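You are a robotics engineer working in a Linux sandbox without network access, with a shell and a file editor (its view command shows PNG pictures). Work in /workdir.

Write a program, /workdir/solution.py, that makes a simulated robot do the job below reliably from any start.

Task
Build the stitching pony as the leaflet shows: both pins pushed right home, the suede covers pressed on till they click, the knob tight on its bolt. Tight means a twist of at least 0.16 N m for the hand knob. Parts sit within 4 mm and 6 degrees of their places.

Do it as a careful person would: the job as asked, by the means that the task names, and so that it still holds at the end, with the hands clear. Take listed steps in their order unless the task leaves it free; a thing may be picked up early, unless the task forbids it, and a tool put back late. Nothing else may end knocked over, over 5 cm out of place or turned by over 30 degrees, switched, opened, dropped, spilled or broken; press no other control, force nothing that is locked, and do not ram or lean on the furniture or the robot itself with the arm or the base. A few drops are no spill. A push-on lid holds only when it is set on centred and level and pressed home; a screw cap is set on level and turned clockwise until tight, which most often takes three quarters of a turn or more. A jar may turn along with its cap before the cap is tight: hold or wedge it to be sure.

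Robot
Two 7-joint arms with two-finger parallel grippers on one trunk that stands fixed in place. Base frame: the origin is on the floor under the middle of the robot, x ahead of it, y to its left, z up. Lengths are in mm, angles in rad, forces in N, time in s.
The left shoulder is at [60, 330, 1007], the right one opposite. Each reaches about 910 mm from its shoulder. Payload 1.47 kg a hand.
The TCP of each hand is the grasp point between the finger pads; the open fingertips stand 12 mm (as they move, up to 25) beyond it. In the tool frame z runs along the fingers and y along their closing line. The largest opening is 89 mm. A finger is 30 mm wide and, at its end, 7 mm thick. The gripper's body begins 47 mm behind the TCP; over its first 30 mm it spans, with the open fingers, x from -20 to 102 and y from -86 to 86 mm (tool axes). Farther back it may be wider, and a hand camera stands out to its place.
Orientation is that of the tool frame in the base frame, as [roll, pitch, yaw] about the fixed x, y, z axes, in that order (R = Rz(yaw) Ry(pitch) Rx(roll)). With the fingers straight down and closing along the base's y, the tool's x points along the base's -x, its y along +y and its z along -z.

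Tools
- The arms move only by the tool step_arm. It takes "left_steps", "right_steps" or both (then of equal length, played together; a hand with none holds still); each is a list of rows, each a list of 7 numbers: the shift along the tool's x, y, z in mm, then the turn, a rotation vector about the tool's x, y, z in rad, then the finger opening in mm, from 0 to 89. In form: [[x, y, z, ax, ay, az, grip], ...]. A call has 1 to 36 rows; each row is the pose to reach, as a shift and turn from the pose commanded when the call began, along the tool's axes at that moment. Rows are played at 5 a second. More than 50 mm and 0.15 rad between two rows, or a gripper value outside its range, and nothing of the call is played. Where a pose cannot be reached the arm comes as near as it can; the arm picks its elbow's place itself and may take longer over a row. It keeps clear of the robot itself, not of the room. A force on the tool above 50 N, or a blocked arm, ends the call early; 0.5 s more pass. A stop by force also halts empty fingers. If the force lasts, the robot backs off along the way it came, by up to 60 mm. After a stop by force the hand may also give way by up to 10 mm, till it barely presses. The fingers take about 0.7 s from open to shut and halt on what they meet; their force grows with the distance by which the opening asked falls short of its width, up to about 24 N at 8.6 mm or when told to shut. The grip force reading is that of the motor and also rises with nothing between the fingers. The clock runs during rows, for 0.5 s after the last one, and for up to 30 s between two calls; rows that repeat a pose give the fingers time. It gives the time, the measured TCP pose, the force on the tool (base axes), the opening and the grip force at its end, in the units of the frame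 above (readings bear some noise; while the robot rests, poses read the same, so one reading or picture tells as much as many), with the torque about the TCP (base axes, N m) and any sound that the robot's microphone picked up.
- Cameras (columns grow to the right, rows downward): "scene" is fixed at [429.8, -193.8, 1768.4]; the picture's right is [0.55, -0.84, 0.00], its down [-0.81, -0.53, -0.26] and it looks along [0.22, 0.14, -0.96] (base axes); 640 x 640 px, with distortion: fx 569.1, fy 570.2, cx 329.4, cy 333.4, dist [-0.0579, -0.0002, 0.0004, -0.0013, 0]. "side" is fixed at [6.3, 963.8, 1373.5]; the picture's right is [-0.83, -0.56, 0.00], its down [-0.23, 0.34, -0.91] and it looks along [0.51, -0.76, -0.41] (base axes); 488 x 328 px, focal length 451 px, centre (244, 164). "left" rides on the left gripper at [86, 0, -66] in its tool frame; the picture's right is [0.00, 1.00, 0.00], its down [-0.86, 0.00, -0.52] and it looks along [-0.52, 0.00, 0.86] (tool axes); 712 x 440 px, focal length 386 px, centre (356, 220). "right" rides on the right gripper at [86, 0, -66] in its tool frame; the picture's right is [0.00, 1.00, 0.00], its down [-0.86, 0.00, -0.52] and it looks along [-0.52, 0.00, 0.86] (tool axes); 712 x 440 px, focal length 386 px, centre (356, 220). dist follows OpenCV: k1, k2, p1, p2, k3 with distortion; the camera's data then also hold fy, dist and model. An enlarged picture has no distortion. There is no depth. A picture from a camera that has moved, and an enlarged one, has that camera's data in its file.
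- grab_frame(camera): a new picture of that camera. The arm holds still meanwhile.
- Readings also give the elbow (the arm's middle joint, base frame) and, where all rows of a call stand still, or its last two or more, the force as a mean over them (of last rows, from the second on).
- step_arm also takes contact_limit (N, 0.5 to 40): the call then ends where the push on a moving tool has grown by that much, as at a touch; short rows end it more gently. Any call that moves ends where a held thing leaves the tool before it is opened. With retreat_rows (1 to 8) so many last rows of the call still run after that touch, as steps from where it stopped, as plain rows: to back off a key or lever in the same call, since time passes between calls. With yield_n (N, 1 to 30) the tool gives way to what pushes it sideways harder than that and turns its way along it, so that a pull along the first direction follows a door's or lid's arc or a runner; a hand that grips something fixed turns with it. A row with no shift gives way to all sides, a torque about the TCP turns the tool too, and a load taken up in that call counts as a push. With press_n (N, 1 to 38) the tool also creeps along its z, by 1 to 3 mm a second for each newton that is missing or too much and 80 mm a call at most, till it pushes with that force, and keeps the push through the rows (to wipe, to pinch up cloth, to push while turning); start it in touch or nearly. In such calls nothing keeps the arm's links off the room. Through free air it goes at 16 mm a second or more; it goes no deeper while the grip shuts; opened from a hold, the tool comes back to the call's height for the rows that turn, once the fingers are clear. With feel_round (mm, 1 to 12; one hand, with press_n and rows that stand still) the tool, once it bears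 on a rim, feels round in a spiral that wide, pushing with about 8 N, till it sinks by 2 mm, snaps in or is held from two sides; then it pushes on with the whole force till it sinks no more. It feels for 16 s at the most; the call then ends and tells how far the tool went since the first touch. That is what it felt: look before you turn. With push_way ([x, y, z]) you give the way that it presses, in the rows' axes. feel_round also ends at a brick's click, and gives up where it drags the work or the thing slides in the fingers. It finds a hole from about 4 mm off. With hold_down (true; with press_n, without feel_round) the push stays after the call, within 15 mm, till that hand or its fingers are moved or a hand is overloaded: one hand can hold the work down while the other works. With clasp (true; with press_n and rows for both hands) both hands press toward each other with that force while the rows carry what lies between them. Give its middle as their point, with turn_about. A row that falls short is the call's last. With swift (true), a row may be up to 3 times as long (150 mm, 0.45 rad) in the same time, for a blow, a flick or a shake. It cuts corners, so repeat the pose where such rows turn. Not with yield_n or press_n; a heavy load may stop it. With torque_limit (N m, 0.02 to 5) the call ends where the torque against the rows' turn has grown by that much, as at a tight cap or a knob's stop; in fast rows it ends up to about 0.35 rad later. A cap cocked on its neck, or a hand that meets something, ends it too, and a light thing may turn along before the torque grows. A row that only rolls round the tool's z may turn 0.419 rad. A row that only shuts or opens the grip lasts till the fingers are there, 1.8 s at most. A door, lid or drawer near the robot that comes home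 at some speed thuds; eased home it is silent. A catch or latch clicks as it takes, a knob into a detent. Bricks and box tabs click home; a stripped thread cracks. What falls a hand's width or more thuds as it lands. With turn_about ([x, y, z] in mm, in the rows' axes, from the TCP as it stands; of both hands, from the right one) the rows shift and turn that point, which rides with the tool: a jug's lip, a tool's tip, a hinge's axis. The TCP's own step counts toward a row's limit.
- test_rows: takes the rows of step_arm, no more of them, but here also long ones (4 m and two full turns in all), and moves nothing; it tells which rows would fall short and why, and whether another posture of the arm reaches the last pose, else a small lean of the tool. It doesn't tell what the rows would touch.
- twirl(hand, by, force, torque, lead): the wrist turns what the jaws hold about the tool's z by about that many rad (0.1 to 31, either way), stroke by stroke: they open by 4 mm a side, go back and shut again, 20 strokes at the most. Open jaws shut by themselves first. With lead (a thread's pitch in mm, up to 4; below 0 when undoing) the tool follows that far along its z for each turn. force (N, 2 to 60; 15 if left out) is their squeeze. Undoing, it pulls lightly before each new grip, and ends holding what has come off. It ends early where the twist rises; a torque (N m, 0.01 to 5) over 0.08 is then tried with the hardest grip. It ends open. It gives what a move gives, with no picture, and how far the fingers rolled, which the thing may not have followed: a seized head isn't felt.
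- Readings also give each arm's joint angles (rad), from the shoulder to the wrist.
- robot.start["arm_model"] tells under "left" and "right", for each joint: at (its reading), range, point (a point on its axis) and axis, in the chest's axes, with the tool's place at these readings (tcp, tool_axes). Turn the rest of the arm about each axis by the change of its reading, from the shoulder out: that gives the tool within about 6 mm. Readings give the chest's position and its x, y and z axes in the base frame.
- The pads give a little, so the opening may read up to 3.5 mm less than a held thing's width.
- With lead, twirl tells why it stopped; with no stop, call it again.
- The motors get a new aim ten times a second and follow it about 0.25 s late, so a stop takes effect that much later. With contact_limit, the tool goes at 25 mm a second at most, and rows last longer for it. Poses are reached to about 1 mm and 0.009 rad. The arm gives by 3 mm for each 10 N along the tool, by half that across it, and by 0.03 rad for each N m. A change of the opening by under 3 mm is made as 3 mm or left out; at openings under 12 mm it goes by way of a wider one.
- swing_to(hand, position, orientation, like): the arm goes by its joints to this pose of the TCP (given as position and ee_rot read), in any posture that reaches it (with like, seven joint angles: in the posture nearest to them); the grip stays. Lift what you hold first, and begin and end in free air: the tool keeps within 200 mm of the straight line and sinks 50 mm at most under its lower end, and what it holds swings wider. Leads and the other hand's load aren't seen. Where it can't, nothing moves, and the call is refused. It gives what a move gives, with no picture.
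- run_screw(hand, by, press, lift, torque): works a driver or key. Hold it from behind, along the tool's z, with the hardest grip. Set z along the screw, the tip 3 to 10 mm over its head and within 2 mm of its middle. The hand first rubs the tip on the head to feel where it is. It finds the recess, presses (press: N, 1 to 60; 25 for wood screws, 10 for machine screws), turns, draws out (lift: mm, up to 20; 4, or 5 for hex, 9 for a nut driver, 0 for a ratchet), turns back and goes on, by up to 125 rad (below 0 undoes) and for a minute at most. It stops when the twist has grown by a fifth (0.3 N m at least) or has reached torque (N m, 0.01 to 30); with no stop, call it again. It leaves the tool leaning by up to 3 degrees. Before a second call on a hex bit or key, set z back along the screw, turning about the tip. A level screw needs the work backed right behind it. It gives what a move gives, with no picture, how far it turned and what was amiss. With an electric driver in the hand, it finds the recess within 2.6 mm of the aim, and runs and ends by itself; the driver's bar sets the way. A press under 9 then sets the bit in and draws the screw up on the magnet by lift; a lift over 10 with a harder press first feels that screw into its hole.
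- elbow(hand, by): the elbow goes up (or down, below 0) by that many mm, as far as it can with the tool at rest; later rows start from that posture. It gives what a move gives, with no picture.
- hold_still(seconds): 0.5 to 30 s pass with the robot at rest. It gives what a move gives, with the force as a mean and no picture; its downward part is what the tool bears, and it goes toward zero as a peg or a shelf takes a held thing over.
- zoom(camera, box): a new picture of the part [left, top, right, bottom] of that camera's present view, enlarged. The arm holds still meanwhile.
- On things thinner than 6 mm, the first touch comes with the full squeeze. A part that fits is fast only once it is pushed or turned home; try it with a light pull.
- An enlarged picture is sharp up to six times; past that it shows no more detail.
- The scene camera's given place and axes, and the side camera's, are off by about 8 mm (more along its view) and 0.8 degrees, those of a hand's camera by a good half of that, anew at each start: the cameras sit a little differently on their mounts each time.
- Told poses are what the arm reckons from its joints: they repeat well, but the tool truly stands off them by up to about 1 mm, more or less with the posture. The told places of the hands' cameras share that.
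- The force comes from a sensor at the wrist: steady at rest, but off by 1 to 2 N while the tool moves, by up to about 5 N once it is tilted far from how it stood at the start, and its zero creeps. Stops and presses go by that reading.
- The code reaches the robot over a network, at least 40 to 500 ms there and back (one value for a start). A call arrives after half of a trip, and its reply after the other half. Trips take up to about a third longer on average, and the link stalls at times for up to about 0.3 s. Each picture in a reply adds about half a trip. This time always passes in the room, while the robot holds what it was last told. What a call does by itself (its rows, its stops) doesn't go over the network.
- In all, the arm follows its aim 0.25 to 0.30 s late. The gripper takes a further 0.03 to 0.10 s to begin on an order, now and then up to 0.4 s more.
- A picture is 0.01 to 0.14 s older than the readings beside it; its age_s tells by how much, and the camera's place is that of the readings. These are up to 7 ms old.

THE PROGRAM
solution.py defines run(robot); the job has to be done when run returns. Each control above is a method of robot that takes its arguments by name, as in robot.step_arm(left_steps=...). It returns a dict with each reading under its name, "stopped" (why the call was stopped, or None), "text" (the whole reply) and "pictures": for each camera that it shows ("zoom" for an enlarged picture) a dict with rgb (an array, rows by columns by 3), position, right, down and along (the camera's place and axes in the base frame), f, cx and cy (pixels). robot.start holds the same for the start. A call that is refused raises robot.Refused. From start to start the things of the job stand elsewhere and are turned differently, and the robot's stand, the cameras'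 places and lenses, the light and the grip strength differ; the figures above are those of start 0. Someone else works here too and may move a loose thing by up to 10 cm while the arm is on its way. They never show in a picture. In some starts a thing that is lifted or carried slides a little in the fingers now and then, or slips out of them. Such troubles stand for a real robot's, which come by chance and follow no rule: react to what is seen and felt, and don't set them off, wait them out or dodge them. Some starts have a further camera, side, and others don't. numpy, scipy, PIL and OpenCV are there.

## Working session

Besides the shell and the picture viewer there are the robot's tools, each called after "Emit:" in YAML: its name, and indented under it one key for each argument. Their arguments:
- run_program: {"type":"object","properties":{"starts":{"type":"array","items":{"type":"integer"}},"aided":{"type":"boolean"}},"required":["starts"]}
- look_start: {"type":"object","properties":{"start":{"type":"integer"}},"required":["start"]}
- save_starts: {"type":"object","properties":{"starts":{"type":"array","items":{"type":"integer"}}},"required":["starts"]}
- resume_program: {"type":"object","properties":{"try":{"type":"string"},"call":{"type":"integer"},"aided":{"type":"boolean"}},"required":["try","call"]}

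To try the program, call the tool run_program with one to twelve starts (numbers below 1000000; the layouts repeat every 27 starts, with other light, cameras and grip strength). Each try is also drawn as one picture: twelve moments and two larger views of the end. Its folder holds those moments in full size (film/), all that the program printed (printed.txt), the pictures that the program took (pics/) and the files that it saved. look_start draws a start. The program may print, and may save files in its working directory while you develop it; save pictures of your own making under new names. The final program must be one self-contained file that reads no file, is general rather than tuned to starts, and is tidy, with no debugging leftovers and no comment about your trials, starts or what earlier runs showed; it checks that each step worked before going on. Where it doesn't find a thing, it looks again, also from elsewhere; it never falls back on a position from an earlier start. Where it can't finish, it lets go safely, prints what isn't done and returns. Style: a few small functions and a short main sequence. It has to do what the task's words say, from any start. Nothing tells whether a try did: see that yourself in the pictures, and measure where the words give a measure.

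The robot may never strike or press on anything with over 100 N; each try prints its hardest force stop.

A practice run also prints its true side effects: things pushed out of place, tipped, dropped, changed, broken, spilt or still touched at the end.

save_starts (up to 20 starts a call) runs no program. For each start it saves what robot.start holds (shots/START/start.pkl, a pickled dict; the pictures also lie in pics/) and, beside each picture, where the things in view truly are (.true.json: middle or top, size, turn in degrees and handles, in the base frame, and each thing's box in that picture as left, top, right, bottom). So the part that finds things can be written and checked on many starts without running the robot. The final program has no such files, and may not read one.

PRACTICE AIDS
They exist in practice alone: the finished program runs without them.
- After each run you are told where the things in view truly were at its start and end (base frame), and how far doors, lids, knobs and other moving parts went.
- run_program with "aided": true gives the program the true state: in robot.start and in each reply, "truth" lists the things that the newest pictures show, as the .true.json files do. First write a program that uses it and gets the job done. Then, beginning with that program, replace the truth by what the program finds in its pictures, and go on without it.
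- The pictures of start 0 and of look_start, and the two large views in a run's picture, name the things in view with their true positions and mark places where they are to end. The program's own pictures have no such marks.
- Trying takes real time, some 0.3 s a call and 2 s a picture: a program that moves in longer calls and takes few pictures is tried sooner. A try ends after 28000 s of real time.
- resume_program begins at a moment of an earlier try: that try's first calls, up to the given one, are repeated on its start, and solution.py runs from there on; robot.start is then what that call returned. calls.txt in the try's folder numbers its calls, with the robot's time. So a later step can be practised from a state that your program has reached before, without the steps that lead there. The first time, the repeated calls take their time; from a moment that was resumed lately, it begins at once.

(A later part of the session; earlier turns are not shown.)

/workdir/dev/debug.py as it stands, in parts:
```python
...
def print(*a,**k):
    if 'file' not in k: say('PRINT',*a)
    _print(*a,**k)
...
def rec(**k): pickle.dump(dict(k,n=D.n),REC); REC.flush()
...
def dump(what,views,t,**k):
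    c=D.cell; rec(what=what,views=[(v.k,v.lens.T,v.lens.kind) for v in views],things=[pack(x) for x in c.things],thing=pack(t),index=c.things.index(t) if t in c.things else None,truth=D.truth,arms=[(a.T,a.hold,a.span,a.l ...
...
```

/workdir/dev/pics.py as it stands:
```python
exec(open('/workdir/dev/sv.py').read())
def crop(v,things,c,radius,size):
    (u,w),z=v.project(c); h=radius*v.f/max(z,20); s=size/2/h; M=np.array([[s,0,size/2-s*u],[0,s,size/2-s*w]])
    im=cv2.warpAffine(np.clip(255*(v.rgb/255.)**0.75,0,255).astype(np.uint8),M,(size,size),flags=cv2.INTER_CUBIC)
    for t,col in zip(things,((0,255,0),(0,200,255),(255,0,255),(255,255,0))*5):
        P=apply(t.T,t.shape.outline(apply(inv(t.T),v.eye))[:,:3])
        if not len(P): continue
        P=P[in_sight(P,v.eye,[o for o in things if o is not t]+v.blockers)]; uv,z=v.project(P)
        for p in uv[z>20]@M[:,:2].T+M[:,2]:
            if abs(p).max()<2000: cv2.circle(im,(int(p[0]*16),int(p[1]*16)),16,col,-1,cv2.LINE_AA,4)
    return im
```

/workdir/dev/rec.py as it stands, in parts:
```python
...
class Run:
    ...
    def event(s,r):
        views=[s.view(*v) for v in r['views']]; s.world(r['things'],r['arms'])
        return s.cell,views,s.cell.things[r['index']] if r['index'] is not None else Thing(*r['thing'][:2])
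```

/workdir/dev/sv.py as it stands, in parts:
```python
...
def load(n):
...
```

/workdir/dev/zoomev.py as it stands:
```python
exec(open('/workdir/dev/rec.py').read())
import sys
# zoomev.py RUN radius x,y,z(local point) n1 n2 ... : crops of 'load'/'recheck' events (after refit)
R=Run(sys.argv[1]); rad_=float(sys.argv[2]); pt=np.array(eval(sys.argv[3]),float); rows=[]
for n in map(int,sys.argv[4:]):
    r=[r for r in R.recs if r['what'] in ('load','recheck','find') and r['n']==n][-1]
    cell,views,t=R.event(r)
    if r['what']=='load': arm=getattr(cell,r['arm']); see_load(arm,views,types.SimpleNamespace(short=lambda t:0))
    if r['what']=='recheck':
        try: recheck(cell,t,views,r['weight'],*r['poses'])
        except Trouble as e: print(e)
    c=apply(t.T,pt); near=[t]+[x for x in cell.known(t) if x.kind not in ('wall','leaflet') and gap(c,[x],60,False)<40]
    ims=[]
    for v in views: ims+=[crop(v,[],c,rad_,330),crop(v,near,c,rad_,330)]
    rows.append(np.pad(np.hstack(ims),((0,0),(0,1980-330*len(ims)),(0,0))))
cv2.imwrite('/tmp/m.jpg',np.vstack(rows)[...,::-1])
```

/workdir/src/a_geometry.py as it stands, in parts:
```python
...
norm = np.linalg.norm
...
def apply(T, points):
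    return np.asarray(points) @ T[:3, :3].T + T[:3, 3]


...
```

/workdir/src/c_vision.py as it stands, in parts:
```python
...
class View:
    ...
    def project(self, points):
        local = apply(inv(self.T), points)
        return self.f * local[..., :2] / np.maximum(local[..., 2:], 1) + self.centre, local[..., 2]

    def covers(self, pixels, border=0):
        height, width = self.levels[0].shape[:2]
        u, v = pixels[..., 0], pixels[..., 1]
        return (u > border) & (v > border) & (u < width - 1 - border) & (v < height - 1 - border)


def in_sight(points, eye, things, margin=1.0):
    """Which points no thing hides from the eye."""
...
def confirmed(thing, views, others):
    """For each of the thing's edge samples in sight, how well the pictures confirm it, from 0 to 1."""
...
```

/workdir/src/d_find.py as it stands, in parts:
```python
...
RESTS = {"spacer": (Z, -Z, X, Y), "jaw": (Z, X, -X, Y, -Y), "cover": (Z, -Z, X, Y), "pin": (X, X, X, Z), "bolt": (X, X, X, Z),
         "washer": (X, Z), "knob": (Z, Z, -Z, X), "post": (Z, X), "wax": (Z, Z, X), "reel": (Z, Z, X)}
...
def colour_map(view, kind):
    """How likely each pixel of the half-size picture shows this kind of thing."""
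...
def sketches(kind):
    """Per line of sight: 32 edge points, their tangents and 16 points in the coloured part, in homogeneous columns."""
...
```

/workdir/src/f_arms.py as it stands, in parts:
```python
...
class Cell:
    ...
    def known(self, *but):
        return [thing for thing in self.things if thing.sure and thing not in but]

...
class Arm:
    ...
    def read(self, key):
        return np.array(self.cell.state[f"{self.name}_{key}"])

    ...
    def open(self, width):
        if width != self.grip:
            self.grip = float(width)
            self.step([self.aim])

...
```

Emit:
run_program:
  starts: [0,1,4,6,14,15,16,17,18,19]
  aided: true

```text
start 0: the program ran to its end; ended at 1186 s after 756 calls; force stops 0; side effects: none; picture: runs/040_start0/film.png
truly, at the start (base frame, mm): pony base middle [711.0, 20.0, 769.0], turned -2.0 degrees; spacer block middle [859.0, -212.0, 768.0], turned 39.0 degrees; pony jaw middle [718.0, 304.0, 842.0], turned -90.0 degrees; red headed pin middle [638.0, 343.0, 765.0], turned -179.0 degrees; pony jaw middle [752.0, 269.0, 844.0], turned -87.0 degrees; red headed pin middle [590.0, -333.0, 765.0], turned 178.0 degrees; carriage bolt middle [570.0, 301.0, 765.0], turned 20.0 degrees; wide washer middle [670.0, -215.0, 763.0], turned -180.0 degrees; reel post middle [670.0, -370.0, 784.0], turned 90.0 degrees; waxed thread reel middle [717.0, -372.0, 772.0], turned -35.0 degrees; round wax cake middle [758.0, -241.0, 762.0], turned -118.0 degrees; suede jaw cover middle [807.0, 193.0, 755.0], turned 3.0 degrees; suede jaw cover middle [699.0, 167.0, 754.0], turned -87.0 degrees; hand knob middle [671.0, -258.0, 762.0], turned 71.0 degrees; pony parts board middle [685.0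, -290.0, 754.0], turned -90.0 degrees; jaw board middle [666.0, 296.0, 758.0], turned -87.0 degrees
truly, at the end (base frame, mm): pony base middle [607.0, 4.0, 769.0], turned -90.0 degrees; spacer block middle [607.0, 3.0, 786.0], turned 90.0 degrees; pony jaw middle [607.0, -13.0, 861.0], turned 90.0 degrees; red headed pin middle [619.0, 21.0, 782.0], turned 178.0 degrees; pony jaw middle [607.0, 19.0, 861.0], turned -90.0 degrees; red headed pin middle [595.0, -13.0, 782.0], turned 0.0 degrees; carriage bolt middle [607.0, -1.0, 864.0], turned -90.0 degrees; wide washer middle [607.0, -31.0, 863.0], turned -179.0 degrees; reel post middle [607.0, 103.0, 781.0], turned 71.0 degrees; waxed thread reel middle [607.0, 103.0, 781.0], turned -63.0 degrees; round wax cake middle [606.0, -95.0, 759.0], turned -48.0 degrees; suede jaw cover middle [607.0, -5.0, 949.0], turned -90.0 degrees; suede jaw cover middle [607.0, 11.0, 948.0], turned 90.0 degrees; hand knob middle [607.0, -47.0, 863.0], turned -2.0 degrees
The pony is built.
cpu 193 MB 235

start 1: the program ran to its end; ended at 1540 s after 981 calls; force stops 0; side effects: none; picture: runs/040_start1/film.png
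truly, at the start (base frame, mm): pony base middle [709.0, -14.0, 769.0], turned -7.0 degrees; spacer block middle [738.0, -171.0, 777.0], turned -75.0 degrees; pony jaw middle [720.0, 353.0, 844.0], turned -90.0 degrees; red headed pin middle [610.0, 338.0, 765.0], turned 178.0 degrees; pony jaw middle [636.0, 151.0, 757.0], turned 90.0 degrees; red headed pin middle [540.0, -333.0, 765.0], turned 178.0 degrees; carriage bolt middle [540.0, 299.0, 765.0], turned 52.0 degrees; wide washer middle [620.0, -215.0, 763.0], turned -180.0 degrees; reel post middle [620.0, -370.0, 784.0], turned 90.0 degrees; waxed thread reel middle [720.0, -370.0, 772.0], turned 90.0 degrees; round wax cake middle [689.0, -299.0, 762.0], turned -64.0 degrees; suede jaw cover middle [720.0, 205.0, 761.0], turned -90.0 degrees; suede jaw cover middle [557.0, 178.0, 756.0], turned -127.0 degrees; hand knob middle [606.0, -306.0, 762.0], turned 176.0 degrees; jaw board middle [635.0, 290.0, 758.0], turned -90.0 degrees; pony parts board middle [635.0, -290.0, 754.0], turned -90.0 degrees
truly, at the end (base frame, mm): pony base middle [724.0, -3.0, 769.0], turned -94.0 degrees; spacer block middle [724.0, -3.0, 786.0], turned -94.0 degrees; pony jaw middle [725.0, 13.0, 861.0], turned -94.0 degrees; red headed pin middle [737.0, 14.0, 782.0], turned 176.0 degrees; pony jaw middle [723.0, -19.0, 861.0], turned 87.0 degrees; red headed pin middle [710.0, -20.0, 782.0], turned -3.0 degrees; carriage bolt middle [723.0, -8.0, 864.0], turned 176.0 degrees; wide washer middle [721.0, -38.0, 863.0], turned 177.0 degrees; reel post middle [730.0, 97.0, 781.0], turned 143.0 degrees; waxed thread reel middle [731.0, 97.0, 781.0], turned 176.0 degrees; round wax cake middle [718.0, -102.0, 759.0],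 turned 57.0 degrees; suede jaw cover middle [724.0, 5.0, 949.0], turned -94.0 degrees; suede jaw cover middle [723.0, -12.0, 949.0], turned 86.0 degrees; hand knob middle [720.0, -54.0, 863.0], turned 176.0 degrees
The pony is built.
cpu 227 MB 231

start 4: the program ran to its end; ended at 1804 s after 1222 calls; force stops 0; side effects: none; picture: runs/040_start4/film.png
truly, at the start (base frame, mm): pony base middle [565.0, 60.0, 769.0], turned 153.0 degrees; spacer block middle [693.0, -164.0, 768.0], turned -171.0 degrees; pony jaw middle [644.0, 381.0, 844.0], turned 93.0 degrees; red headed pin middle [515.0, 370.0, 765.0], turned -178.0 degrees; pony jaw middle [649.0, 312.0, 778.0], turned -141.0 degrees; red headed pin middle [418.0, -294.0, 765.0], turned -173.0 degrees; carriage bolt middle [447.0, 327.0, 765.0], turned -4.0 degrees; wide washer middle [479.0, -166.0, 763.0], turned -171.0 degrees; reel post middle [503.0, -319.0, 784.0], turned 99.0 degrees; waxed thread reel middle [601.0, -304.0, 772.0], turned 99.0 degrees; round wax cake middle [556.0, -191.0, 762.0], turned -67.0 degrees; suede jaw cover middle [697.0, 228.0, 753.0], turned 3.0 degrees; suede jaw cover middle [508.0, 261.0, 756.0], turned -137.0 degrees; hand knob middle [519.0, -260.0, 762.0], turned -107.0 degrees; jaw board middle [542.0, 324.0, 758.0], turned -87.0 degrees; pony parts board middle [505.0, -238.0, 754.0], turned -81.0 degrees
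truly, at the end (base frame, mm): pony base middle [571.0, 36.0, 769.0], turned -93.0 degrees; spacer block middle [571.0, 36.0, 786.0], turned -94.0 degrees; pony jaw middle [572.0, 53.0, 861.0], turned -94.0 degrees; red headed pin middle [585.0, 53.0, 782.0], turned 177.0 degrees; pony jaw middle [570.0, 20.0, 861.0], turned 86.0 degrees; red headed pin middle [558.0, 20.0, 782.0], turned -3.0 degrees; carriage bolt middle [571.0, 32.0, 864.0], turned -94.0 degrees; wide washer middle [569.0, 2.0, 863.0], turned 177.0 degrees; reel post middle [577.0, 136.0, 781.0], turned 70.0 degrees; waxed thread reel middle [578.0, 136.0, 781.0], turned 37.0 degrees; round wax cake middle [566.0, -63.0, 759.0], turned 48.0 degrees; suede jaw cover middle [572.0, 45.0, 949.0], turned 87.0 degrees; suede jaw cover middle [571.0, 28.0, 949.0], turned 87.0 degrees; hand knob middle [568.0, -14.0, 863.0], turned 173.0 degrees; jaw board middle [543.0, 323.0, 758.0], turned -87.0 degrees; pony parts board middle [503.0, -238.0, 754.0], turned -81.0 degrees
Starting this step afresh: the post doesn't go in
Starting this step afresh: the post is nowhere to be seen
Starting this step afresh: the post is nowhere to be seen
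The pony is built.
cpu 270 MB 229

start 6: the program ran to its end; ended at 1322 s after 840 calls; force stops 0; side effects: none; picture: runs/040_start6/film.png
truly, at the start (base frame, mm): pony base middle [678.0, -162.0, 769.0], turned -52.0 degrees; spacer block middle [798.0, -337.0, 768.0], turned 46.0 degrees; pony jaw middle [557.0, 240.0, 762.0], turned -90.0 degrees; red headed pin middle [598.0, 272.0, 752.0], turned 175.0 degrees; pony jaw middle [720.0, 113.0, 844.0], turned -90.0 degrees; red headed pin middle [540.0, -483.0, 765.0], turned 178.0 degrees; carriage bolt middle [540.0, 149.0, 765.0], turned 117.0 degrees; wide washer middle [620.0, -365.0, 763.0], turned -180.0 degrees; reel post middle [620.0, -520.0, 784.0], turned 90.0 degrees; waxed thread reel middle [720.0, -520.0, 772.0], turned 90.0 degrees; round wax cake middle [710.0, -401.0, 762.0], turned -142.0 degrees; suede jaw cover middle [716.0, 1.0, 747.0], turned 83.0 degrees; suede jaw cover middle [569.0, 28.0, 756.0], turned -30.0 degrees; hand knob middle [587.0, -448.0, 762.0], turned 58.0 degrees; jaw board middle [635.0, 140.0, 758.0], turned -90.0 degrees
truly, at the end (base frame, mm): pony base middle [561.0, -156.0, 769.0], turned -93.0 degrees; spacer block middle [561.0, -156.0, 786.0], turned 87.0 degrees; pony jaw middle [561.0, -172.0, 861.0], turned 87.0 degrees; red headed pin middle [574.0, -139.0, 782.0], turned 178.0 degrees; pony jaw middle [562.0, -139.0, 861.0], turned -93.0 degrees; red headed pin middle [548.0, -173.0, 782.0], turned -3.0 degrees; carriage bolt middle [561.0, -160.0, 864.0], turned 177.0 degrees; wide washer middle [559.0, -190.0, 863.0], turned 177.0 degrees; reel post middle [566.0, -56.0, 781.0], turned -25.0 degrees;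 waxed thread reel middle [567.0, -56.0, 781.0], turned 101.0 degrees; round wax cake middle [556.0, -255.0, 759.0], turned -72.0 degrees; suede jaw cover middle [561.0, -164.0, 949.0], turned -93.0 degrees; suede jaw cover middle [562.0, -147.0, 949.0], turned 87.0 degrees; hand knob middle [559.0, -207.0, 863.0], turned 177.0 degrees
Starting this step afresh: the jaw slipped out of the right hand
The pony is built.
cpu 194 MB 228

start 14: the program ran to its end; ended at 1312 s after 775 calls; force stops 0; side effects: none; picture: runs/040_start14/film.png
truly, at the start (base frame, mm): pony base middle [660.0, -129.0, 769.0], turned 166.0 degrees; spacer block middle [794.0, -287.0, 772.0], turned 51.0 degrees; pony jaw middle [661.0, 246.0, 763.0], turned -32.0 degrees; red headed pin middle [662.0, 293.0, 756.0], turned 145.0 degrees; pony jaw middle [723.0, 167.0, 844.0], turned -91.0 degrees; red headed pin middle [537.0, -422.0, 765.0], turned 176.0 degrees; carriage bolt middle [544.0, 207.0, 765.0], turned 37.0 degrees; wide washer middle [621.0, -307.0, 763.0], turned 178.0 degrees; reel post middle [615.0, -462.0, 784.0], turned 88.0 degrees; waxed thread reel middle [715.0, -466.0, 772.0], turned 88.0 degrees; round wax cake middle [718.0, -386.0, 762.0], turned 88.0 degrees; suede jaw cover middle [749.0, 28.0, 747.0], turned 44.0 degrees; suede jaw cover middle [571.0, 70.0, 755.0], turned -91.0 degrees; hand knob middle [618.0, -382.0, 762.0], turned 88.0 degrees; pony parts board middle [633.0, -383.0, 754.0], turned -92.0 degrees; jaw board middle [639.0, 196.0, 758.0], turned -91.0 degrees
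truly, at the end (base frame, mm): pony base middle [554.0, -115.0, 769.0], turned -90.0 degrees; spacer block middle [554.0, -115.0, 786.0], turned 90.0 degrees; pony jaw middle [554.0, -99.0, 861.0], turned -90.0 degrees; red headed pin middle [566.0, -98.0, 782.0], turned 180.0 degrees; pony jaw middle [554.0, -131.0, 861.0], turned 90.0 degrees; red headed pin middle [542.0, -132.0, 782.0], turned 0.0 degrees; carriage bolt middle [554.0, -120.0, 864.0], turned -90.0 degrees; wide washer middle [554.0, -150.0, 863.0], turned -179.0 degrees; reel post middle [553.0, -15.0, 781.0], turned 83.0 degrees; waxed thread reel middle [554.0, -15.0, 781.0], turned 74.0 degrees; round wax cake middle [554.0, -214.0, 759.0], turned 168.0 degrees; suede jaw cover middle [554.0, -124.0, 949.0], turned 90.0 degrees; suede jaw cover middle [554.0, -107.0, 949.0], turned 90.0 degrees; hand knob middle [554.0, -166.0, 863.0], turned 2.0 degrees
The pony is built.
cpu 200 MB 228

start 15: the program ran to its end; ended at 1298 s after 799 calls; force stops 0; side effects: none; picture: runs/040_start15/film.png
truly, at the start (base frame, mm): pony base middle [632.0, 5.0, 769.0], turned 114.0 degrees; spacer block middle [734.0, -204.0, 768.0], turned 123.0 degrees; pony jaw middle [681.0, 348.0, 844.0], turned 121.0 degrees; red headed pin middle [565.0, 361.0, 768.0], turned 58.0 degrees; pony jaw middle [593.0, 403.0, 753.0], turned 107.0 degrees; red headed pin middle [464.0, -318.0, 765.0], turned 179.0 degrees; carriage bolt middle [497.0, 302.0, 765.0], turned 37.0 degrees; wide washer middle [543.0, -200.0, 763.0], turned -179.0 degrees; reel post middle [544.0, -355.0, 784.0], turned 91.0 degrees; waxed thread reel middle [644.0, -354.0, 772.0], turned 91.0 degrees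; round wax cake middle [606.0, -256.0, 762.0], turned -12.0 degrees; suede jaw cover middle [742.0, 214.0, 754.0], turned 4.0 degrees; suede jaw cover middle [645.0, 201.0, 756.0], turned -114.0 degrees; hand knob middle [546.0, -258.0, 762.0], turned 163.0 degrees; jaw board middle [592.0, 300.0, 758.0], turned -86.0 degrees; pony parts board middle [559.0, -274.0, 754.0], turned -89.0 degrees
truly, at the end (base frame, mm): pony base middle [511.0, 14.0, 769.0], turned -91.0 degrees; spacer block middle [511.0, 14.0, 786.0], turned 89.0 degrees; pony jaw middle [511.0, 31.0, 861.0], turned -91.0 degrees; red headed pin middle [523.0, 31.0, 782.0], turned 179.0 degrees; pony jaw middle [511.0, -2.0, 861.0], turned 89.0 degrees; red headed pin middle [498.0, -3.0, 782.0], turned -1.0 degrees; carriage bolt middle [511.0, 10.0, 864.0], turned -90.0 degrees; wide washer middle [511.0, -20.0, 863.0], turned -179.0 degrees; reel post middle [512.0, 114.0, 781.0], turned 101.0 degrees; waxed thread reel middle [511.0, 115.0, 781.0], turned 100.0 degrees; round wax cake middle [509.0, -85.0, 759.0], turned 82.0 degrees; suede jaw cover middle [511.0, 6.0, 949.0], turned -91.0 degrees; suede jaw cover middle [511.0, 23.0, 949.0], turned 89.0 degrees; hand knob middle [511.0, -37.0, 863.0], turned 180.0 degrees
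The pony is built.
cpu 208 MB 228

start 16: the program ran to its end; ended at 1276 s after 761 calls; force stops 0; side effects: none; picture: runs/040_start16/film.png
truly, at the start (base frame, mm): pony base middle [648.0, 36.0, 769.0], turned 7.0 degrees; spacer block middle [732.0, -73.0, 768.0], turned 173.0 degrees; pony jaw middle [525.0, 337.0, 770.0], turned -178.0 degrees; red headed pin middle [590.0, 384.0, 765.0], turned 4.0 degrees; pony jaw middle [703.0, 314.0, 844.0], turned -87.0 degrees; red headed pin middle [540.0, -283.0, 765.0], turned 178.0 degrees; carriage bolt middle [522.0, 341.0, 765.0], turned -80.0 degrees; wide washer middle [620.0, -165.0, 763.0], turned -180.0 degrees; reel post middle [620.0, -320.0, 784.0], turned 90.0 degrees; waxed thread reel middle [720.0, -320.0, 772.0], turned 90.0 degrees; round wax cake middle [698.0, -227.0, 762.0], turned -160.0 degrees; suede jaw cover middle [758.0, 200.0, 747.0], turned 74.0 degrees; suede jaw cover middle [621.0, 251.0, 761.0], turned -87.0 degrees; hand knob middle [591.0, -215.0, 762.0], turned -42.0 degrees; jaw board middle [617.0, 336.0, 758.0], turned -87.0 degrees
truly, at the end (base frame, mm): pony base middle [555.0, 48.0, 769.0], turned -91.0 degrees; spacer block middle [555.0, 47.0, 786.0], turned 89.0 degrees; pony jaw middle [555.0, 31.0, 861.0], turned 89.0 degrees; red headed pin middle [568.0, 64.0, 782.0], turned 108.0 degrees; pony jaw middle [555.0, 63.0, 861.0], turned -91.0 degrees; red headed pin middle [544.0, 31.0, 782.0], turned -1.0 degrees; carriage bolt middle [555.0, 42.0, 864.0], turned -91.0 degrees; wide washer middle [555.0, 12.0, 863.0], turned -177.0 degrees; reel post middle [557.0, 148.0, 781.0], turned 74.0 degrees; waxed thread reel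 middle [556.0, 148.0, 781.0], turned 120.0 degrees; round wax cake middle [553.0, -52.0, 759.0], turned -77.0 degrees; suede jaw cover middle [555.0, 39.0, 949.0], turned 89.0 degrees; suede jaw cover middle [555.0, 55.0, 949.0], turned -91.0 degrees; hand knob middle [554.0, -4.0, 863.0], turned -179.0 degrees
The pony is built.
cpu 189 MB 229

start 17: the program ran to its end; ended at 1168 s after 725 calls; force stops 0; side effects: none; picture: runs/040_start17/film.png
truly, at the start (base frame, mm): pony base middle [715.0, -50.0, 769.0], turned -90.0 degrees; spacer block middle [812.0, -106.0, 768.0], turned -56.0 degrees; pony jaw middle [750.0, 296.0, 844.0], turned -94.0 degrees; red headed pin middle [640.0, 290.0, 765.0], turned 174.0 degrees; pony jaw middle [695.0, 243.0, 844.0], turned 125.0 degrees; red headed pin middle [590.0, -383.0, 765.0], turned 178.0 degrees; carriage bolt middle [567.0, 256.0, 765.0], turned 54.0 degrees; wide washer middle [670.0, -265.0, 763.0], turned -180.0 degrees; reel post middle [670.0, -420.0, 784.0], turned 90.0 degrees; waxed thread reel middle [745.0, -428.0, 772.0], turned -49.0 degrees; round wax cake middle [762.0, -361.0, 762.0], turned 178.0 degrees; suede jaw cover middle [852.0, 129.0, 747.0], turned -179.0 degrees; suede jaw cover middle [654.0, 155.0, 761.0], turned -94.0 degrees; hand knob middle [667.0, -365.0, 762.0], turned 173.0 degrees; jaw board middle [661.0, 240.0, 758.0], turned -94.0 degrees
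truly, at the end (base frame, mm): pony base middle [596.0, -52.0, 769.0], turned -93.0 degrees; spacer block middle [595.0, -52.0, 786.0], turned -93.0 degrees; pony jaw middle [595.0, -68.0, 861.0], turned 87.0 degrees; red headed pin middle [608.0, -36.0, 782.0], turned 177.0 degrees; pony jaw middle [596.0, -35.0, 861.0], turned -93.0 degrees; red headed pin middle [582.0, -68.0, 782.0], turned -4.0 degrees; carriage bolt middle [595.0, -56.0, 864.0], turned -94.0 degrees; wide washer middle [593.0, -86.0, 863.0], turned 177.0 degrees; reel post middle [601.0, 48.0, 781.0], turned 105.0 degrees; waxed thread reel middle [601.0, 49.0, 781.0], turned -21.0 degrees; round wax cake middle [589.0, -151.0, 759.0], turned -64.0 degrees; suede jaw cover middle [595.0, -60.0, 949.0], turned 87.0 degrees; suede jaw cover middle [596.0, -43.0, 949.0], turned -94.0 degrees; hand knob middle [592.0, -102.0, 863.0], turned 176.0 degrees
The pony is built.
cpu 176 MB 223

start 18: the program ran to its end; ended at 1310 s after 883 calls; force stops 0; side effects: none; picture: runs/040_start18/film.png
truly, at the start (base frame, mm): pony base middle [707.0, -165.0, 769.0], turned 99.0 degrees; spacer block middle [748.0, -359.0, 777.0], turned 62.0 degrees; pony jaw middle [763.0, 177.0, 774.0], turned 101.0 degrees; red headed pin middle [610.0, 188.0, 765.0], turned 178.0 degrees; pony jaw middle [486.0, 154.0, 754.0], turned -69.0 degrees; red headed pin middle [540.0, -483.0, 765.0], turned 178.0 degrees; carriage bolt middle [540.0, 149.0, 765.0], turned -32.0 degrees; wide washer middle [620.0, -365.0, 763.0], turned -180.0 degrees; reel post middle [620.0, -520.0, 784.0], turned 90.0 degrees; waxed thread reel middle [720.0, -520.0, 772.0], turned 90.0 degrees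; round wax cake middle [685.0, -430.0, 762.0], turned 81.0 degrees; suede jaw cover middle [779.0, 29.0, 747.0], turned -14.0 degrees; suede jaw cover middle [626.0, 85.0, 756.0], turned 65.0 degrees; hand knob middle [617.0, -411.0, 762.0], turned 24.0 degrees; jaw board middle [635.0, 140.0, 758.0], turned -90.0 degrees; pony parts board middle [635.0, -440.0, 754.0], turned -90.0 degrees
truly, at the end (base frame, mm): pony base middle [557.0, -160.0, 769.0], turned -93.0 degrees; spacer block middle [557.0, -160.0, 786.0], turned 87.0 degrees; pony jaw middle [556.0, -176.0, 861.0], turned 87.0 degrees; red headed pin middle [571.0, -143.0, 782.0], turned 175.0 degrees; pony jaw middle [558.0, -144.0, 861.0], turned -93.0 degrees; red headed pin middle [544.0, -176.0, 782.0], turned -4.0 degrees; carriage bolt middle [557.0, -165.0, 864.0], turned -93.0 degrees; wide washer middle [556.0, -195.0, 863.0], turned 177.0 degrees; reel post middle [563.0, -60.0, 781.0], turned -15.0 degrees; waxed thread reel middle [563.0, -60.0, 781.0], turned 100.0 degrees; round wax cake middle [552.0, -259.0, 759.0], turned -170.0 degrees; suede jaw cover middle [558.0, -152.0, 949.0], turned 86.0 degrees; suede jaw cover middle [557.0, -169.0, 949.0], turned -94.0 degrees; hand knob middle [555.0, -211.0, 863.0], turned -3.0 degrees
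Starting this step afresh: the jaw slipped out of the left hand
The pony is built.
cpu 214 MB 220

start 19: the program ran to its end; ended at 1585 s after 963 calls; force stops 0; side effects: none; picture: runs/040_start19/film.png
truly, at the start (base frame, mm): pony base middle [624.0, 38.0, 769.0], turned -161.0 degrees; spacer block middle [673.0, -78.0, 755.0], turned -55.0 degrees; pony jaw middle [670.0, 403.0, 844.0], turned -90.0 degrees; red headed pin middle [560.0, 388.0, 765.0], turned 178.0 degrees; pony jaw middle [695.0, 342.0, 844.0], turned -109.0 degrees; red headed pin middle [477.0, -283.0, 765.0], turned 176.0 degrees; carriage bolt middle [490.0, 349.0, 765.0], turned 17.0 degrees; wide washer middle [561.0, -167.0, 763.0], turned 178.0 degrees; reel post middle [556.0, -322.0, 784.0], turned 88.0 degrees; waxed thread reel middle [656.0, -325.0, 772.0], turned 88.0 degrees; round wax cake middle [653.0, -205.0, 762.0], turned 96.0 degrees; suede jaw cover middle [667.0, 282.0, 756.0], turned -63.0 degrees; suede jaw cover middle [516.0, 208.0, 754.0], turned -90.0 degrees; hand knob middle [580.0, -214.0, 762.0], turned -72.0 degrees; jaw board middle [585.0, 340.0, 758.0], turned -90.0 degrees; pony parts board middle [573.0, -243.0, 754.0], turned -92.0 degrees
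truly, at the end (base frame, mm): pony base middle [510.0, 28.0, 769.0], turned -90.0 degrees; spacer block middle [510.0, 28.0, 786.0], turned 91.0 degrees; pony jaw middle [510.0, 12.0, 861.0], turned 91.0 degrees; red headed pin middle [522.0, 45.0, 782.0], turned -179.0 degrees; pony jaw middle [510.0, 44.0, 861.0], turned -89.0 degrees; red headed pin middle [498.0, 11.0, 782.0], turned 1.0 degrees; carriage bolt middle [510.0, 23.0, 864.0], turned -88.0 degrees; wide washer middle [511.0, -7.0, 863.0], turned -178.0 degrees; reel post middle [509.0, 128.0, 781.0], turned 107.0 degrees; waxed thread reel middle [510.0, 128.0, 781.0], turned 92.0 degrees; round wax cake middle [512.0, -72.0, 759.0], turned 168.0 degrees; suede jaw cover middle [510.0, 19.0, 949.0], turned 91.0 degrees; suede jaw cover middle [510.0, 36.0, 949.0], turned 91.0 degrees; hand knob middle [512.0, -23.0, 863.0], turned 4.0 degrees
Starting this step afresh: the jaw doesn't go in
Starting this step afresh: the cover doesn't go in
The pony is built.
cpu 222 MB 230
```

```bash
cd /workdir; cp -r src dev/old/src_1400; grep -hE "leant|hardest press|thud|crack|REFUSED|no room" runs/040_start*/log.txt | sed 's/^\[[^]]*\] *//' | cut -c1-110 | sed 's/[0-9]\+/N/g' | sort | uniq -c | sort -rn | head -20; for s in 0 1 4 6 14 15 16 17 18 19; do echo "$s: $(grep -c ' push ' runs/040_start$s/log.txt) pushes; $(grep -E 'leant|hardest press' runs/040_start$s/log.txt | cut -c1-200)"; done
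```

```text
      9 REFUSED swing_to was refused: it found no way there; nothing moved
0: 20 pushes; 
1: 49 pushes; 
4: 56 pushes; 
6: 27 pushes; 
14: 20 pushes; 
15: 24 pushes; 
16: 25 pushes; 
17: 15 pushes; 
18: 31 pushes; 
19: 50 pushes; 
```

```bash
cd /workdir; awk '/INSTALL post/{f=1} f' runs/040_start4/log.txt | grep -v "recheck base" | cut -c1-190 | head -90
```

```text
[761 1198s c192] INSTALL post
[761 1198s c192]  LOCATE post
[772 1218s c193]   find post [ 500.4 -319.1  784.7] up [-0.02, -0.0, 1.0] 0.86 2 views true[-0.6 -0.1  0.7]
[775 1227s c195]  grip post left price 2.3 w 10 z [0.27, -0.66, -0.7] -> [0.33, -0.63, -0.7] local [ 3.1  5.3 64.1]
[780 1236s c195]  recheck post d[ 0.2 -0.2  0. ] r[ 0.3 -0.4  0. ] share 0.83/97 1 views true[-0.4 -0.3  0.7]
[783 1241s c196]   width 9.6 F [-0.1 -0.1  0.5]
[784 1244s c196]  PUT post
[787 1247s c196]   REFUSED swing_to was refused: it found no way there; nothing moved
[789 1250s c196]   REFUSED swing_to was refused: it found no way there; nothing moved
[797 1260s c198]   load post tool d [ 1.2 -0.1 -5.1] r [0.4 1.2 0.3] share 0.68/160 3 views true[0.4 2.2 6.5]
[799 1265s c198]     > stopped in row 4 (left hand): CONTACT
[799 1265s c198]   push 6 short 18.1 side [-0.  -1.1  0. ] F [-0.4 -0.1  1.4] w 9.6
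[803 1266s c199]   load post tool d [-0.  0.  0.] r [ 0.  0. -0.] share 0.64/160 3 views true[-0.3  1.6  6.2]
[805 1270s c199]     > stopped in row 4 (left hand): CONTACT
[805 1270s c199]   push 6 short 17.8 side [-0.3 -0.  -0. ] F [-0.6 -0.2  1.3] w 9.6
[809 1271s c200]   load post tool d [-0.  0.  0.] r [0. 0. 0.] share 0.65/160 3 views true[0.2 1.9 6.2]
[811 1275s c200]     > stopped in row 4 (left hand): CONTACT
[811 1275s c200]   push 6 short 18.1 side [ 0.   0.3 -0. ] F [ 0.  -0.1  1.3] w 9.6
[815 1276s c201]   load post tool d [-0.1 -0.  -0.1] r [0.  0.4 0. ] share 0.66/160 3 views true[0.4 2.5 6.1]
[817 1281s c201]     > stopped in row 11 (left hand): CONTACT
[817 1281s c201]   push 6 short 6.0 side [-0.6  0.5 -0. ] F [-0.3 -0.1  1.5] w 9.6
[821 1282s c202]   load post tool d [-0.1 -0.   0. ] r [0.  0.5 0. ] share 0.66/117 3 views true[0.6 2.2 5.9]
[823 1286s c203]     > stopped in row 6 (left hand): CONTACT
[823 1286s c203]   push 6 short 5.9 side [-0.1  0.3 -0. ] F [0.2 0.7 0.5] w 9.6
[827 1288s c203]   load post tool d [-0.1  0.  -0. ] r [0.  0.5 0. ] share 0.67/118 3 views true[-0.3  2.   5.9]
[829 1292s c204]     > stopped in row 6 (left hand): CONTACT
[829 1292s c204]   push 6 short 6.2 side [ 0.3  0.6 -0. ] F [0.5 0.2 0.7] w 9.6
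[833 1293s c205]   load post tool d [-0.1  0.  -0. ] r [0.  0.4 0. ] share 0.65/118 3 views true[0.2 2.7 5.9]
[835 1297s c205]     > stopped in row 6 (left hand): CONTACT
[835 1297s c205]   push 6 short 6.1 side [-0.2  0.3 -0. ] F [0.5 0.3 1. ] w 9.6
[839 1298s c206]   load post tool d [-0.  0.  0.] r [0.  0.1 0. ] share 0.66/117 3 views true[-0.4  2.4  6. ]
[841 1302s c206]     > stopped in row 6 (left hand): CONTACT
[841 1302s c206]   push 6 short 5.8 side [-0.4  0.4 -0. ] F [-0.3  0.4  0.7] w 9.6
[845 1303s c207]   load post tool d [-0. -0.  0.] r [0.  0.4 0. ] share 0.61/91 3 views true[-0.3  2.8  5.7]
[847 1308s c207]     > stopped in row 6 (left hand): CONTACT
[847 1308s c207]   push 6 short 5.9 side [ 0.8 -0.   0. ] F [ 0.5 -0.4  0.9] w 9.6
[851 1309s c208]   load post tool d [ 2.  -0.1 -2.2] r [ 0.2 -0.6  0.2] share 0.69/154 3 views true[0.5 2.2 8.8]
[853 1312s c208]     > stopped in row 5 (left hand): CONTACT
[853 1312s c208]   push 6 short 8.9 side [ 0.1  0.7 -0. ] F [-0.9  1.8  0.8] w 9.6
[857 1314s c209]   load post tool d [-0.  0. -0.] r [-0.   0.1 -0. ] share 0.65/129 3 views true[0.1 2.  9.3]
[859 1318s c209]     > stopped in row 6 (left hand): CONTACT
[859 1318s c209]   push 6 short 9.0 side [ 0.7 -0.4  0. ] F [-0.2 -0.6  1.1] w 9.6
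[863 1319s c210]   load post tool d [ 0.   0.  -0.1] r [0.  0.1 0. ] share 0.65/129 3 views true[-0.1  2.8  9. ]
[865 1323s c210]     > stopped in row 6 (left hand): CONTACT
[865 1323s c210]   push 6 short 9.1 side [ 0.1  0.3 -0. ] F [-0.1  0.5  0.8] w 9.6
[869 1324s c211]   load post tool d [-0.1 -0.  -0.2] r [0.  0.1 0. ] share 0.62/128 3 views true[-0.5  2.6  9.3]
[871 1329s c211]     > stopped in row 7 (left hand): CONTACT
[871 1329s c211]   push 6 short 8.8 side [ 0.6 -0.4  0. ] F [-0.4 -0.8  1. ] w 9.6
[873 1332s c211] PRINT Starting this step afresh: the post doesn't go in
[873 1332s c211] CLEAR_HANDS
[878 1344s c211]  SET_DOWN
[878 1344s c212]   PUT post STAGE [680.3  43.7 740. ] up[0. 0. 1.]
[879 1344s c212]    REFUSED swing_to was refused: it found no way there; nothing moved
[885 1354s c212]    load post tool d [-0.1 -0.  -0. ] r [0.  0.1 0. ] share 0.54/49 1 views true[1.9 2.4 9.2]
[887 1357s c212]      > stopped in row 4 (left hand): CONTACT
[887 1357s c212]    push 6 short 8.4 side [0.2 0.4 0. ] F [ 0.8 -0.7  0.4] w 9.6
[889 1358s c212]    load post tool d [-0.1 -0.  -0.1] r [0.  0.1 0. ] share 0.55/49 1 views true[2.3 2.2 9.2]
[891 1361s c212]      > stopped in row 5 (left hand): CONTACT
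[891 1361s c212]    push 6 short 8.5 side [-0.4 -0.2  0. ] F [ 0.8 -0.6  0.4] w 9.6
[894 1365s c212]     > stopped in row 4 (left hand): CONTACT
[898 1372s c212] LOCATE base
[903 1378s c214]  find base [571.2  37.  850.2] up [0.0, 0.0, 1.0] 0.81 2 views true[ 0.2  1.  81.2]
[903 1378s c214] INSTALL post
[903 1378s c214]  LOCATE post
[912 1391s c216]   find post [677.3  43.5 777.9] up [-0.01, -0.01, 1.0] 0.00 2 views true[-1.7 -0.5  2.9]
[924 1409s c218]   find post [679.   44.1 775.5] up [0.0, -0.01, 1.0] 0.00 4 views true[-0.   0.1  0.5]
[934 1416s c219]   find post [602.2 359.9 812.5] up [0.07, 0.56, 0.83] 0.68 8 views true[-76.8 315.9  37.5]
[943 1430s c221]   find post [625.8 370.9 784.2] up [-0.41, 0.64, 0.65] 0.50 2 views true[-53.2 326.9   9.2]
[976 1470s c226]   find post [678.9  44.  775.3] up [0.0, -0.0, 1.0] 0.83 15 views true[-0.1 -0.   0.3]
[984 1485s c228]   find post [679.3  45.1 775.7] up [0.0, 0.02, 1.0] 0.00 2 views true[0.3 1.1 0.7]
[984 1485s c228] PRINT Starting this step afresh: the post is nowhere to be seen
[984 1485s c228] CLEAR_HANDS
[987 1494s c228] LOCATE base
[992 1500s c229]  find base [571.   36.5 850.6] up [-0.0, 0.0, 1.0] 0.81 2 views true[ 0.   0.5 81.6]
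[992 1500s c229] INSTALL post
[992 1500s c229]  LOCATE post
[1004 1518s c232]   find post [678.7  43.9 775. ] up [-0.01, 0.0, 1.0] 0.00 4 views true[-0.3 -0.1  0. ]
[1014 1523s c233]   find post [616.1 371.5 788. ] up [0.92, -0.35, 0.16] 0.77 8 views true[-62.9 327.5  13. ]
[1020 1537s c235]   find post [630.5 371.9 782.3] up [0.76, 0.0, 0.65] 0.00 2 views true[-48.5 327.9   7.3]
[1053 1577s c240]   find post [678.5  43.8 775.3] up [-0.01, -0.01, 1.0] 0.87 15 views true[-0.5 -0.2  0.3]
[1061 1589s c242]   find post [679.7  44.7 771.9] up [-0.0, -0.01, 1.0] 0.00 2 views true[ 0.7  0.7 -3.1]
[1061 1589s c242] PRINT Starting this step afresh: the post is nowhere to be seen
[1061 1589s c242] CLEAR_HANDS
[1064 1597s c242] LOCATE base
[1069 1603s c243]  find base [571.2  36.7 850.5] up [-0.0, 0.0, 1.0] 0.82 2 views true[ 0.2  0.7 81.5]
[1069 1603s c243] INSTALL post
[1069 1603s c243]  LOCATE post
[1080 1619s c245]   find post [678.7  44.1 775.5] up [-0.0, -0.0, 1.0] 0.00 4 views true[-0.3  0.1  0.5]
[1090 1625s c246]   find post [681.1  45.3 767.5] up [-0.01, -0.01, 1.0] 0.93 8 views true[ 2.1  1.3 -7.5]
[1099 1638s c247]   find post [679.2  45.3 774.5] up [-0.0, -0.0, 1.0] 0.90 2 views true[ 0.2  1.3 -0.5]
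```

```bash
cd /workdir; export OMP_NUM_THREADS=1 OPENBLAS_NUM_THREADS=1; python3 dev/zoomev.py 040_start4 48 0,0,35 797 912 984
```

```text
(no output)
```

View /tmp/m.jpg

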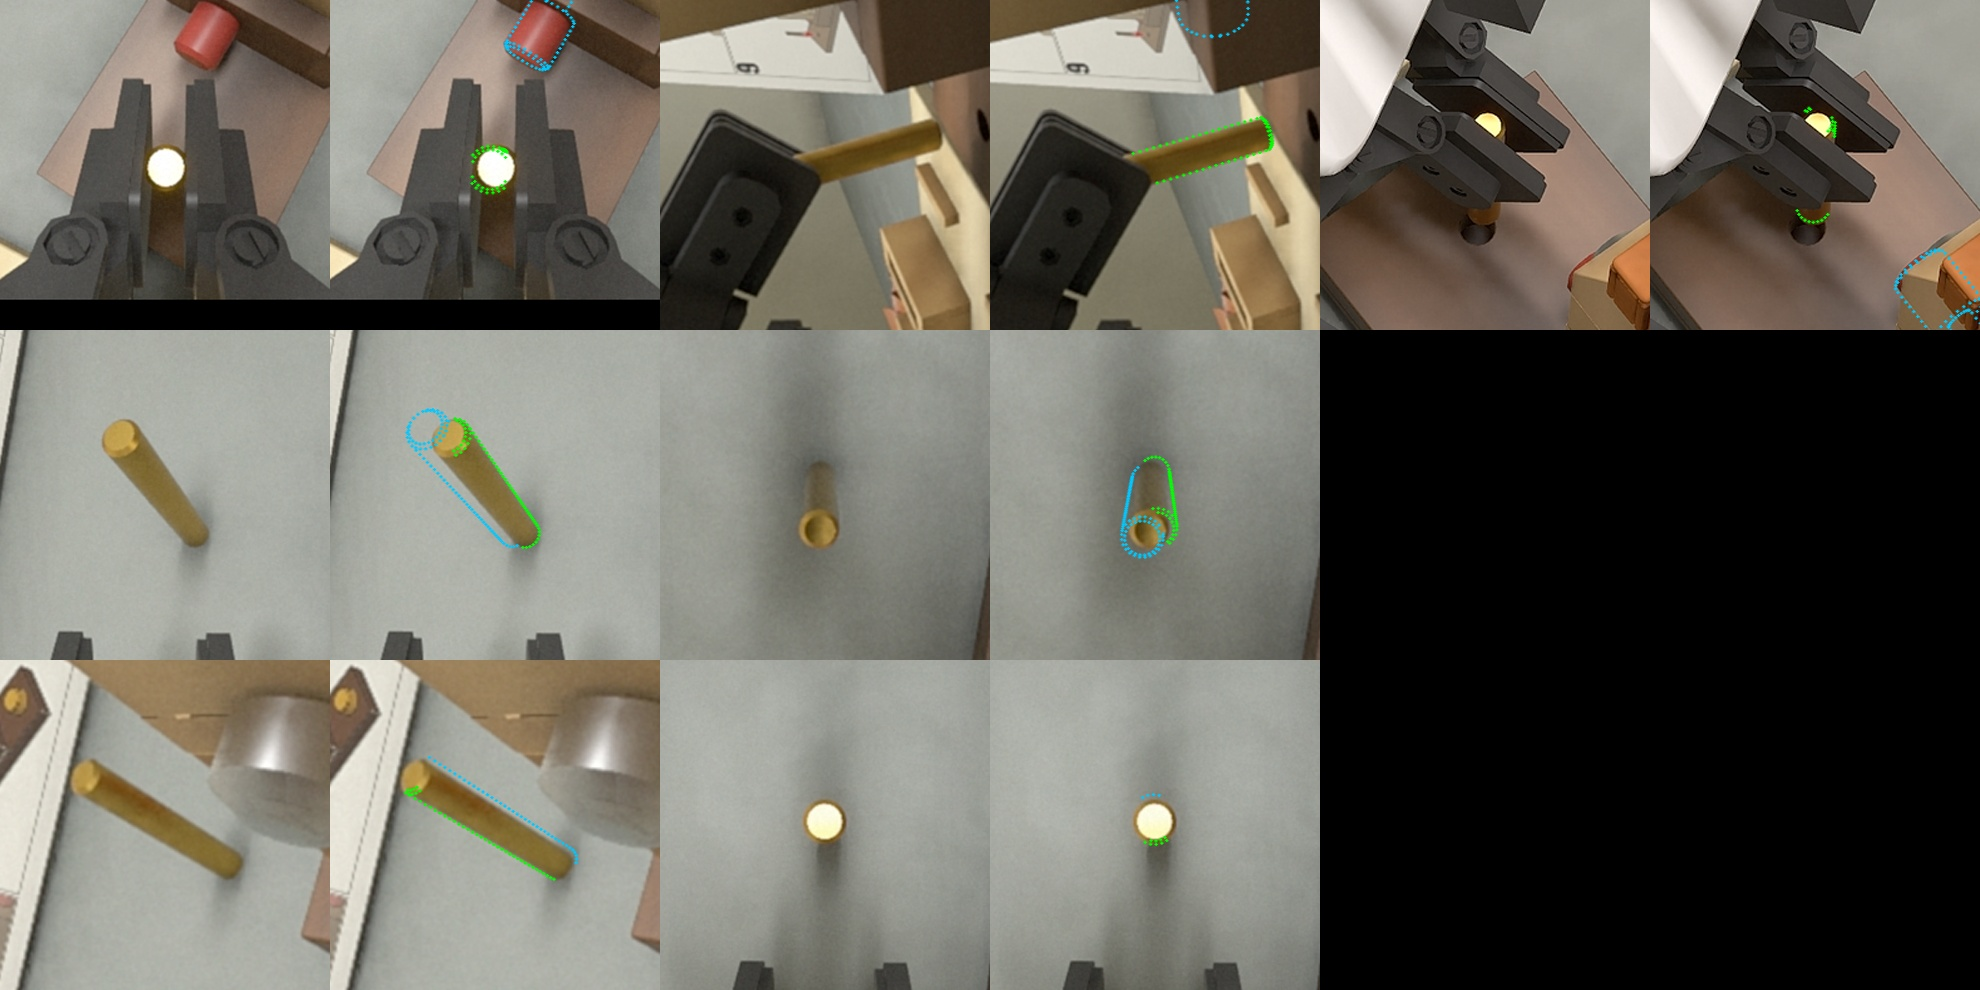

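```bash
cd /workdir; export OMP_NUM_THREADS=1 OPENBLAS_NUM_THREADS=1; cat > /tmp/col.py <<'EOF'
exec(open('/workdir/dev/rec.py').read())
import collections
out=[]
for run in sys.argv[2:]:
    R=Run(run)
    for r in R.recs:
        if r['what']!='find' or r['thing'][0] not in RESTS or len(r['views'])>8: continue
        cell,views,t=R.event(r); tt=[np.array(x['centre']) for x in r['truth'] if NAMES.get(x['name'])==t.kind]
        err=min([norm(p-t.middle) for p in tt],default=99); others=[x for x in cell.known() if x.kind!=t.kind]
        points=apply(t.T,sketches(t.kind)[0,:3,64:].T); odds=[]
        for view in views:
            pixels,depth=view.project(points); u,v=(pixels[view.covers(pixels)&(depth>20)&in_sight(points,view.eye,[*others,*view.blockers])]/2).astype(int).T
            odds.append(colour_map(view,t.kind)[v,u]/255)
        out.append((run,r['n'],t.kind,err,np.concatenate([[0]]+odds).mean(),max(o.sum()/(len(o)+2) for o in odds),confirmed(t,views,others).mean()))
pickle.dump(out,open(sys.argv[1],'wb'))
EOF
python3 /tmp/col.py /tmp/c1.pkl 040_start{0,1,4,6,14,15,16,17,18} & python3 /tmp/col.py /tmp/c2.pkl 040_start19 037_start{2,3,5,8,10,11,12,13}; wait; python3 - <<'EOF'
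import pickle,numpy as np
o=pickle.load(open('/tmp/c1.pkl','rb'))+pickle.load(open('/tmp/c2.pkl','rb'))
for k in sorted({x[2] for x in o}):
    g=[x for x in o if x[2]==k and x[3]<12]; b=[x for x in o if x[2]==k and x[3]>=12]
    print(k,len(g),'mean lo',np.sort([x[4] for x in g])[:5].round(2),'max lo',np.sort([x[5] for x in g])[:5].round(2),'BAD',[(round(float(x[4]),2),round(float(x[5]),2),round(float(x[6]),2)) for x in b if x[6]>0.5])
EOF
```

```text
bolt 21 mean lo [0.35 0.37 0.39 0.4  0.4 ] max lo [0.36 0.4  0.41 0.41 0.42] BAD [(0.57, 0.53, 0.65)]
cover 47 mean lo [0.76 0.76 0.83 0.84 0.84] max lo [0.77 0.82 0.82 0.83 0.83] BAD [(0.36, 0.66, 0.51)]
jaw 46 mean lo [0.47 0.56 0.58 0.61 0.63] max lo [0.56 0.58 0.61 0.64 0.64] BAD []
knob 18 mean lo [0.6  0.6  0.6  0.6  0.61] max lo [0.61 0.65 0.65 0.65 0.66] BAD []
pin 38 mean lo [0.55 0.61 0.63 0.66 0.68] max lo [0.62 0.65 0.66 0.67 0.69] BAD []
post 25 mean lo [0.   0.09 0.09 0.11 0.11] max lo [0.   0.13 0.14 0.17 0.2 ] BAD [(0.2, 0.19, 0.68), (0.14, 0.24, 0.5), (0.19, 0.19, 0.77)]
reel 17 mean lo [0.45 0.46 0.47 0.48 0.49] max lo [0.47 0.48 0.49 0.51 0.52] BAD []
spacer 19 mean lo [0.54 0.62 0.66 0.66 0.66] max lo [0.57 0.59 0.63 0.64 0.65] BAD []
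washer 21 mean lo [0.28 0.32 0.4  0.43 0.44] max lo [0.26 0.4  0.46 0.47 0.49] BAD [(0.0, 0.0, 0.67), (0.0, 0.0, 0.63), (0.0, 0.0, 0.64), (0.0, 0.0, 0.65), (0.0, 0.0, 0.54), (0.0, 0.0, 0.66), (0.0, 0.0, 0.6), (0.0, 0.0, 0.59), (0.0, 0.0, 0.64), (0.0, 0.0, 0.58), (0.0, 0.0, 0.52), (0.0, 0.0, 0.64)]
wax 17 mean lo [0.42 0.44 0.46 0.54 0.57] max lo [0.52 0.54 0.54 0.56 0.58] BAD []
```

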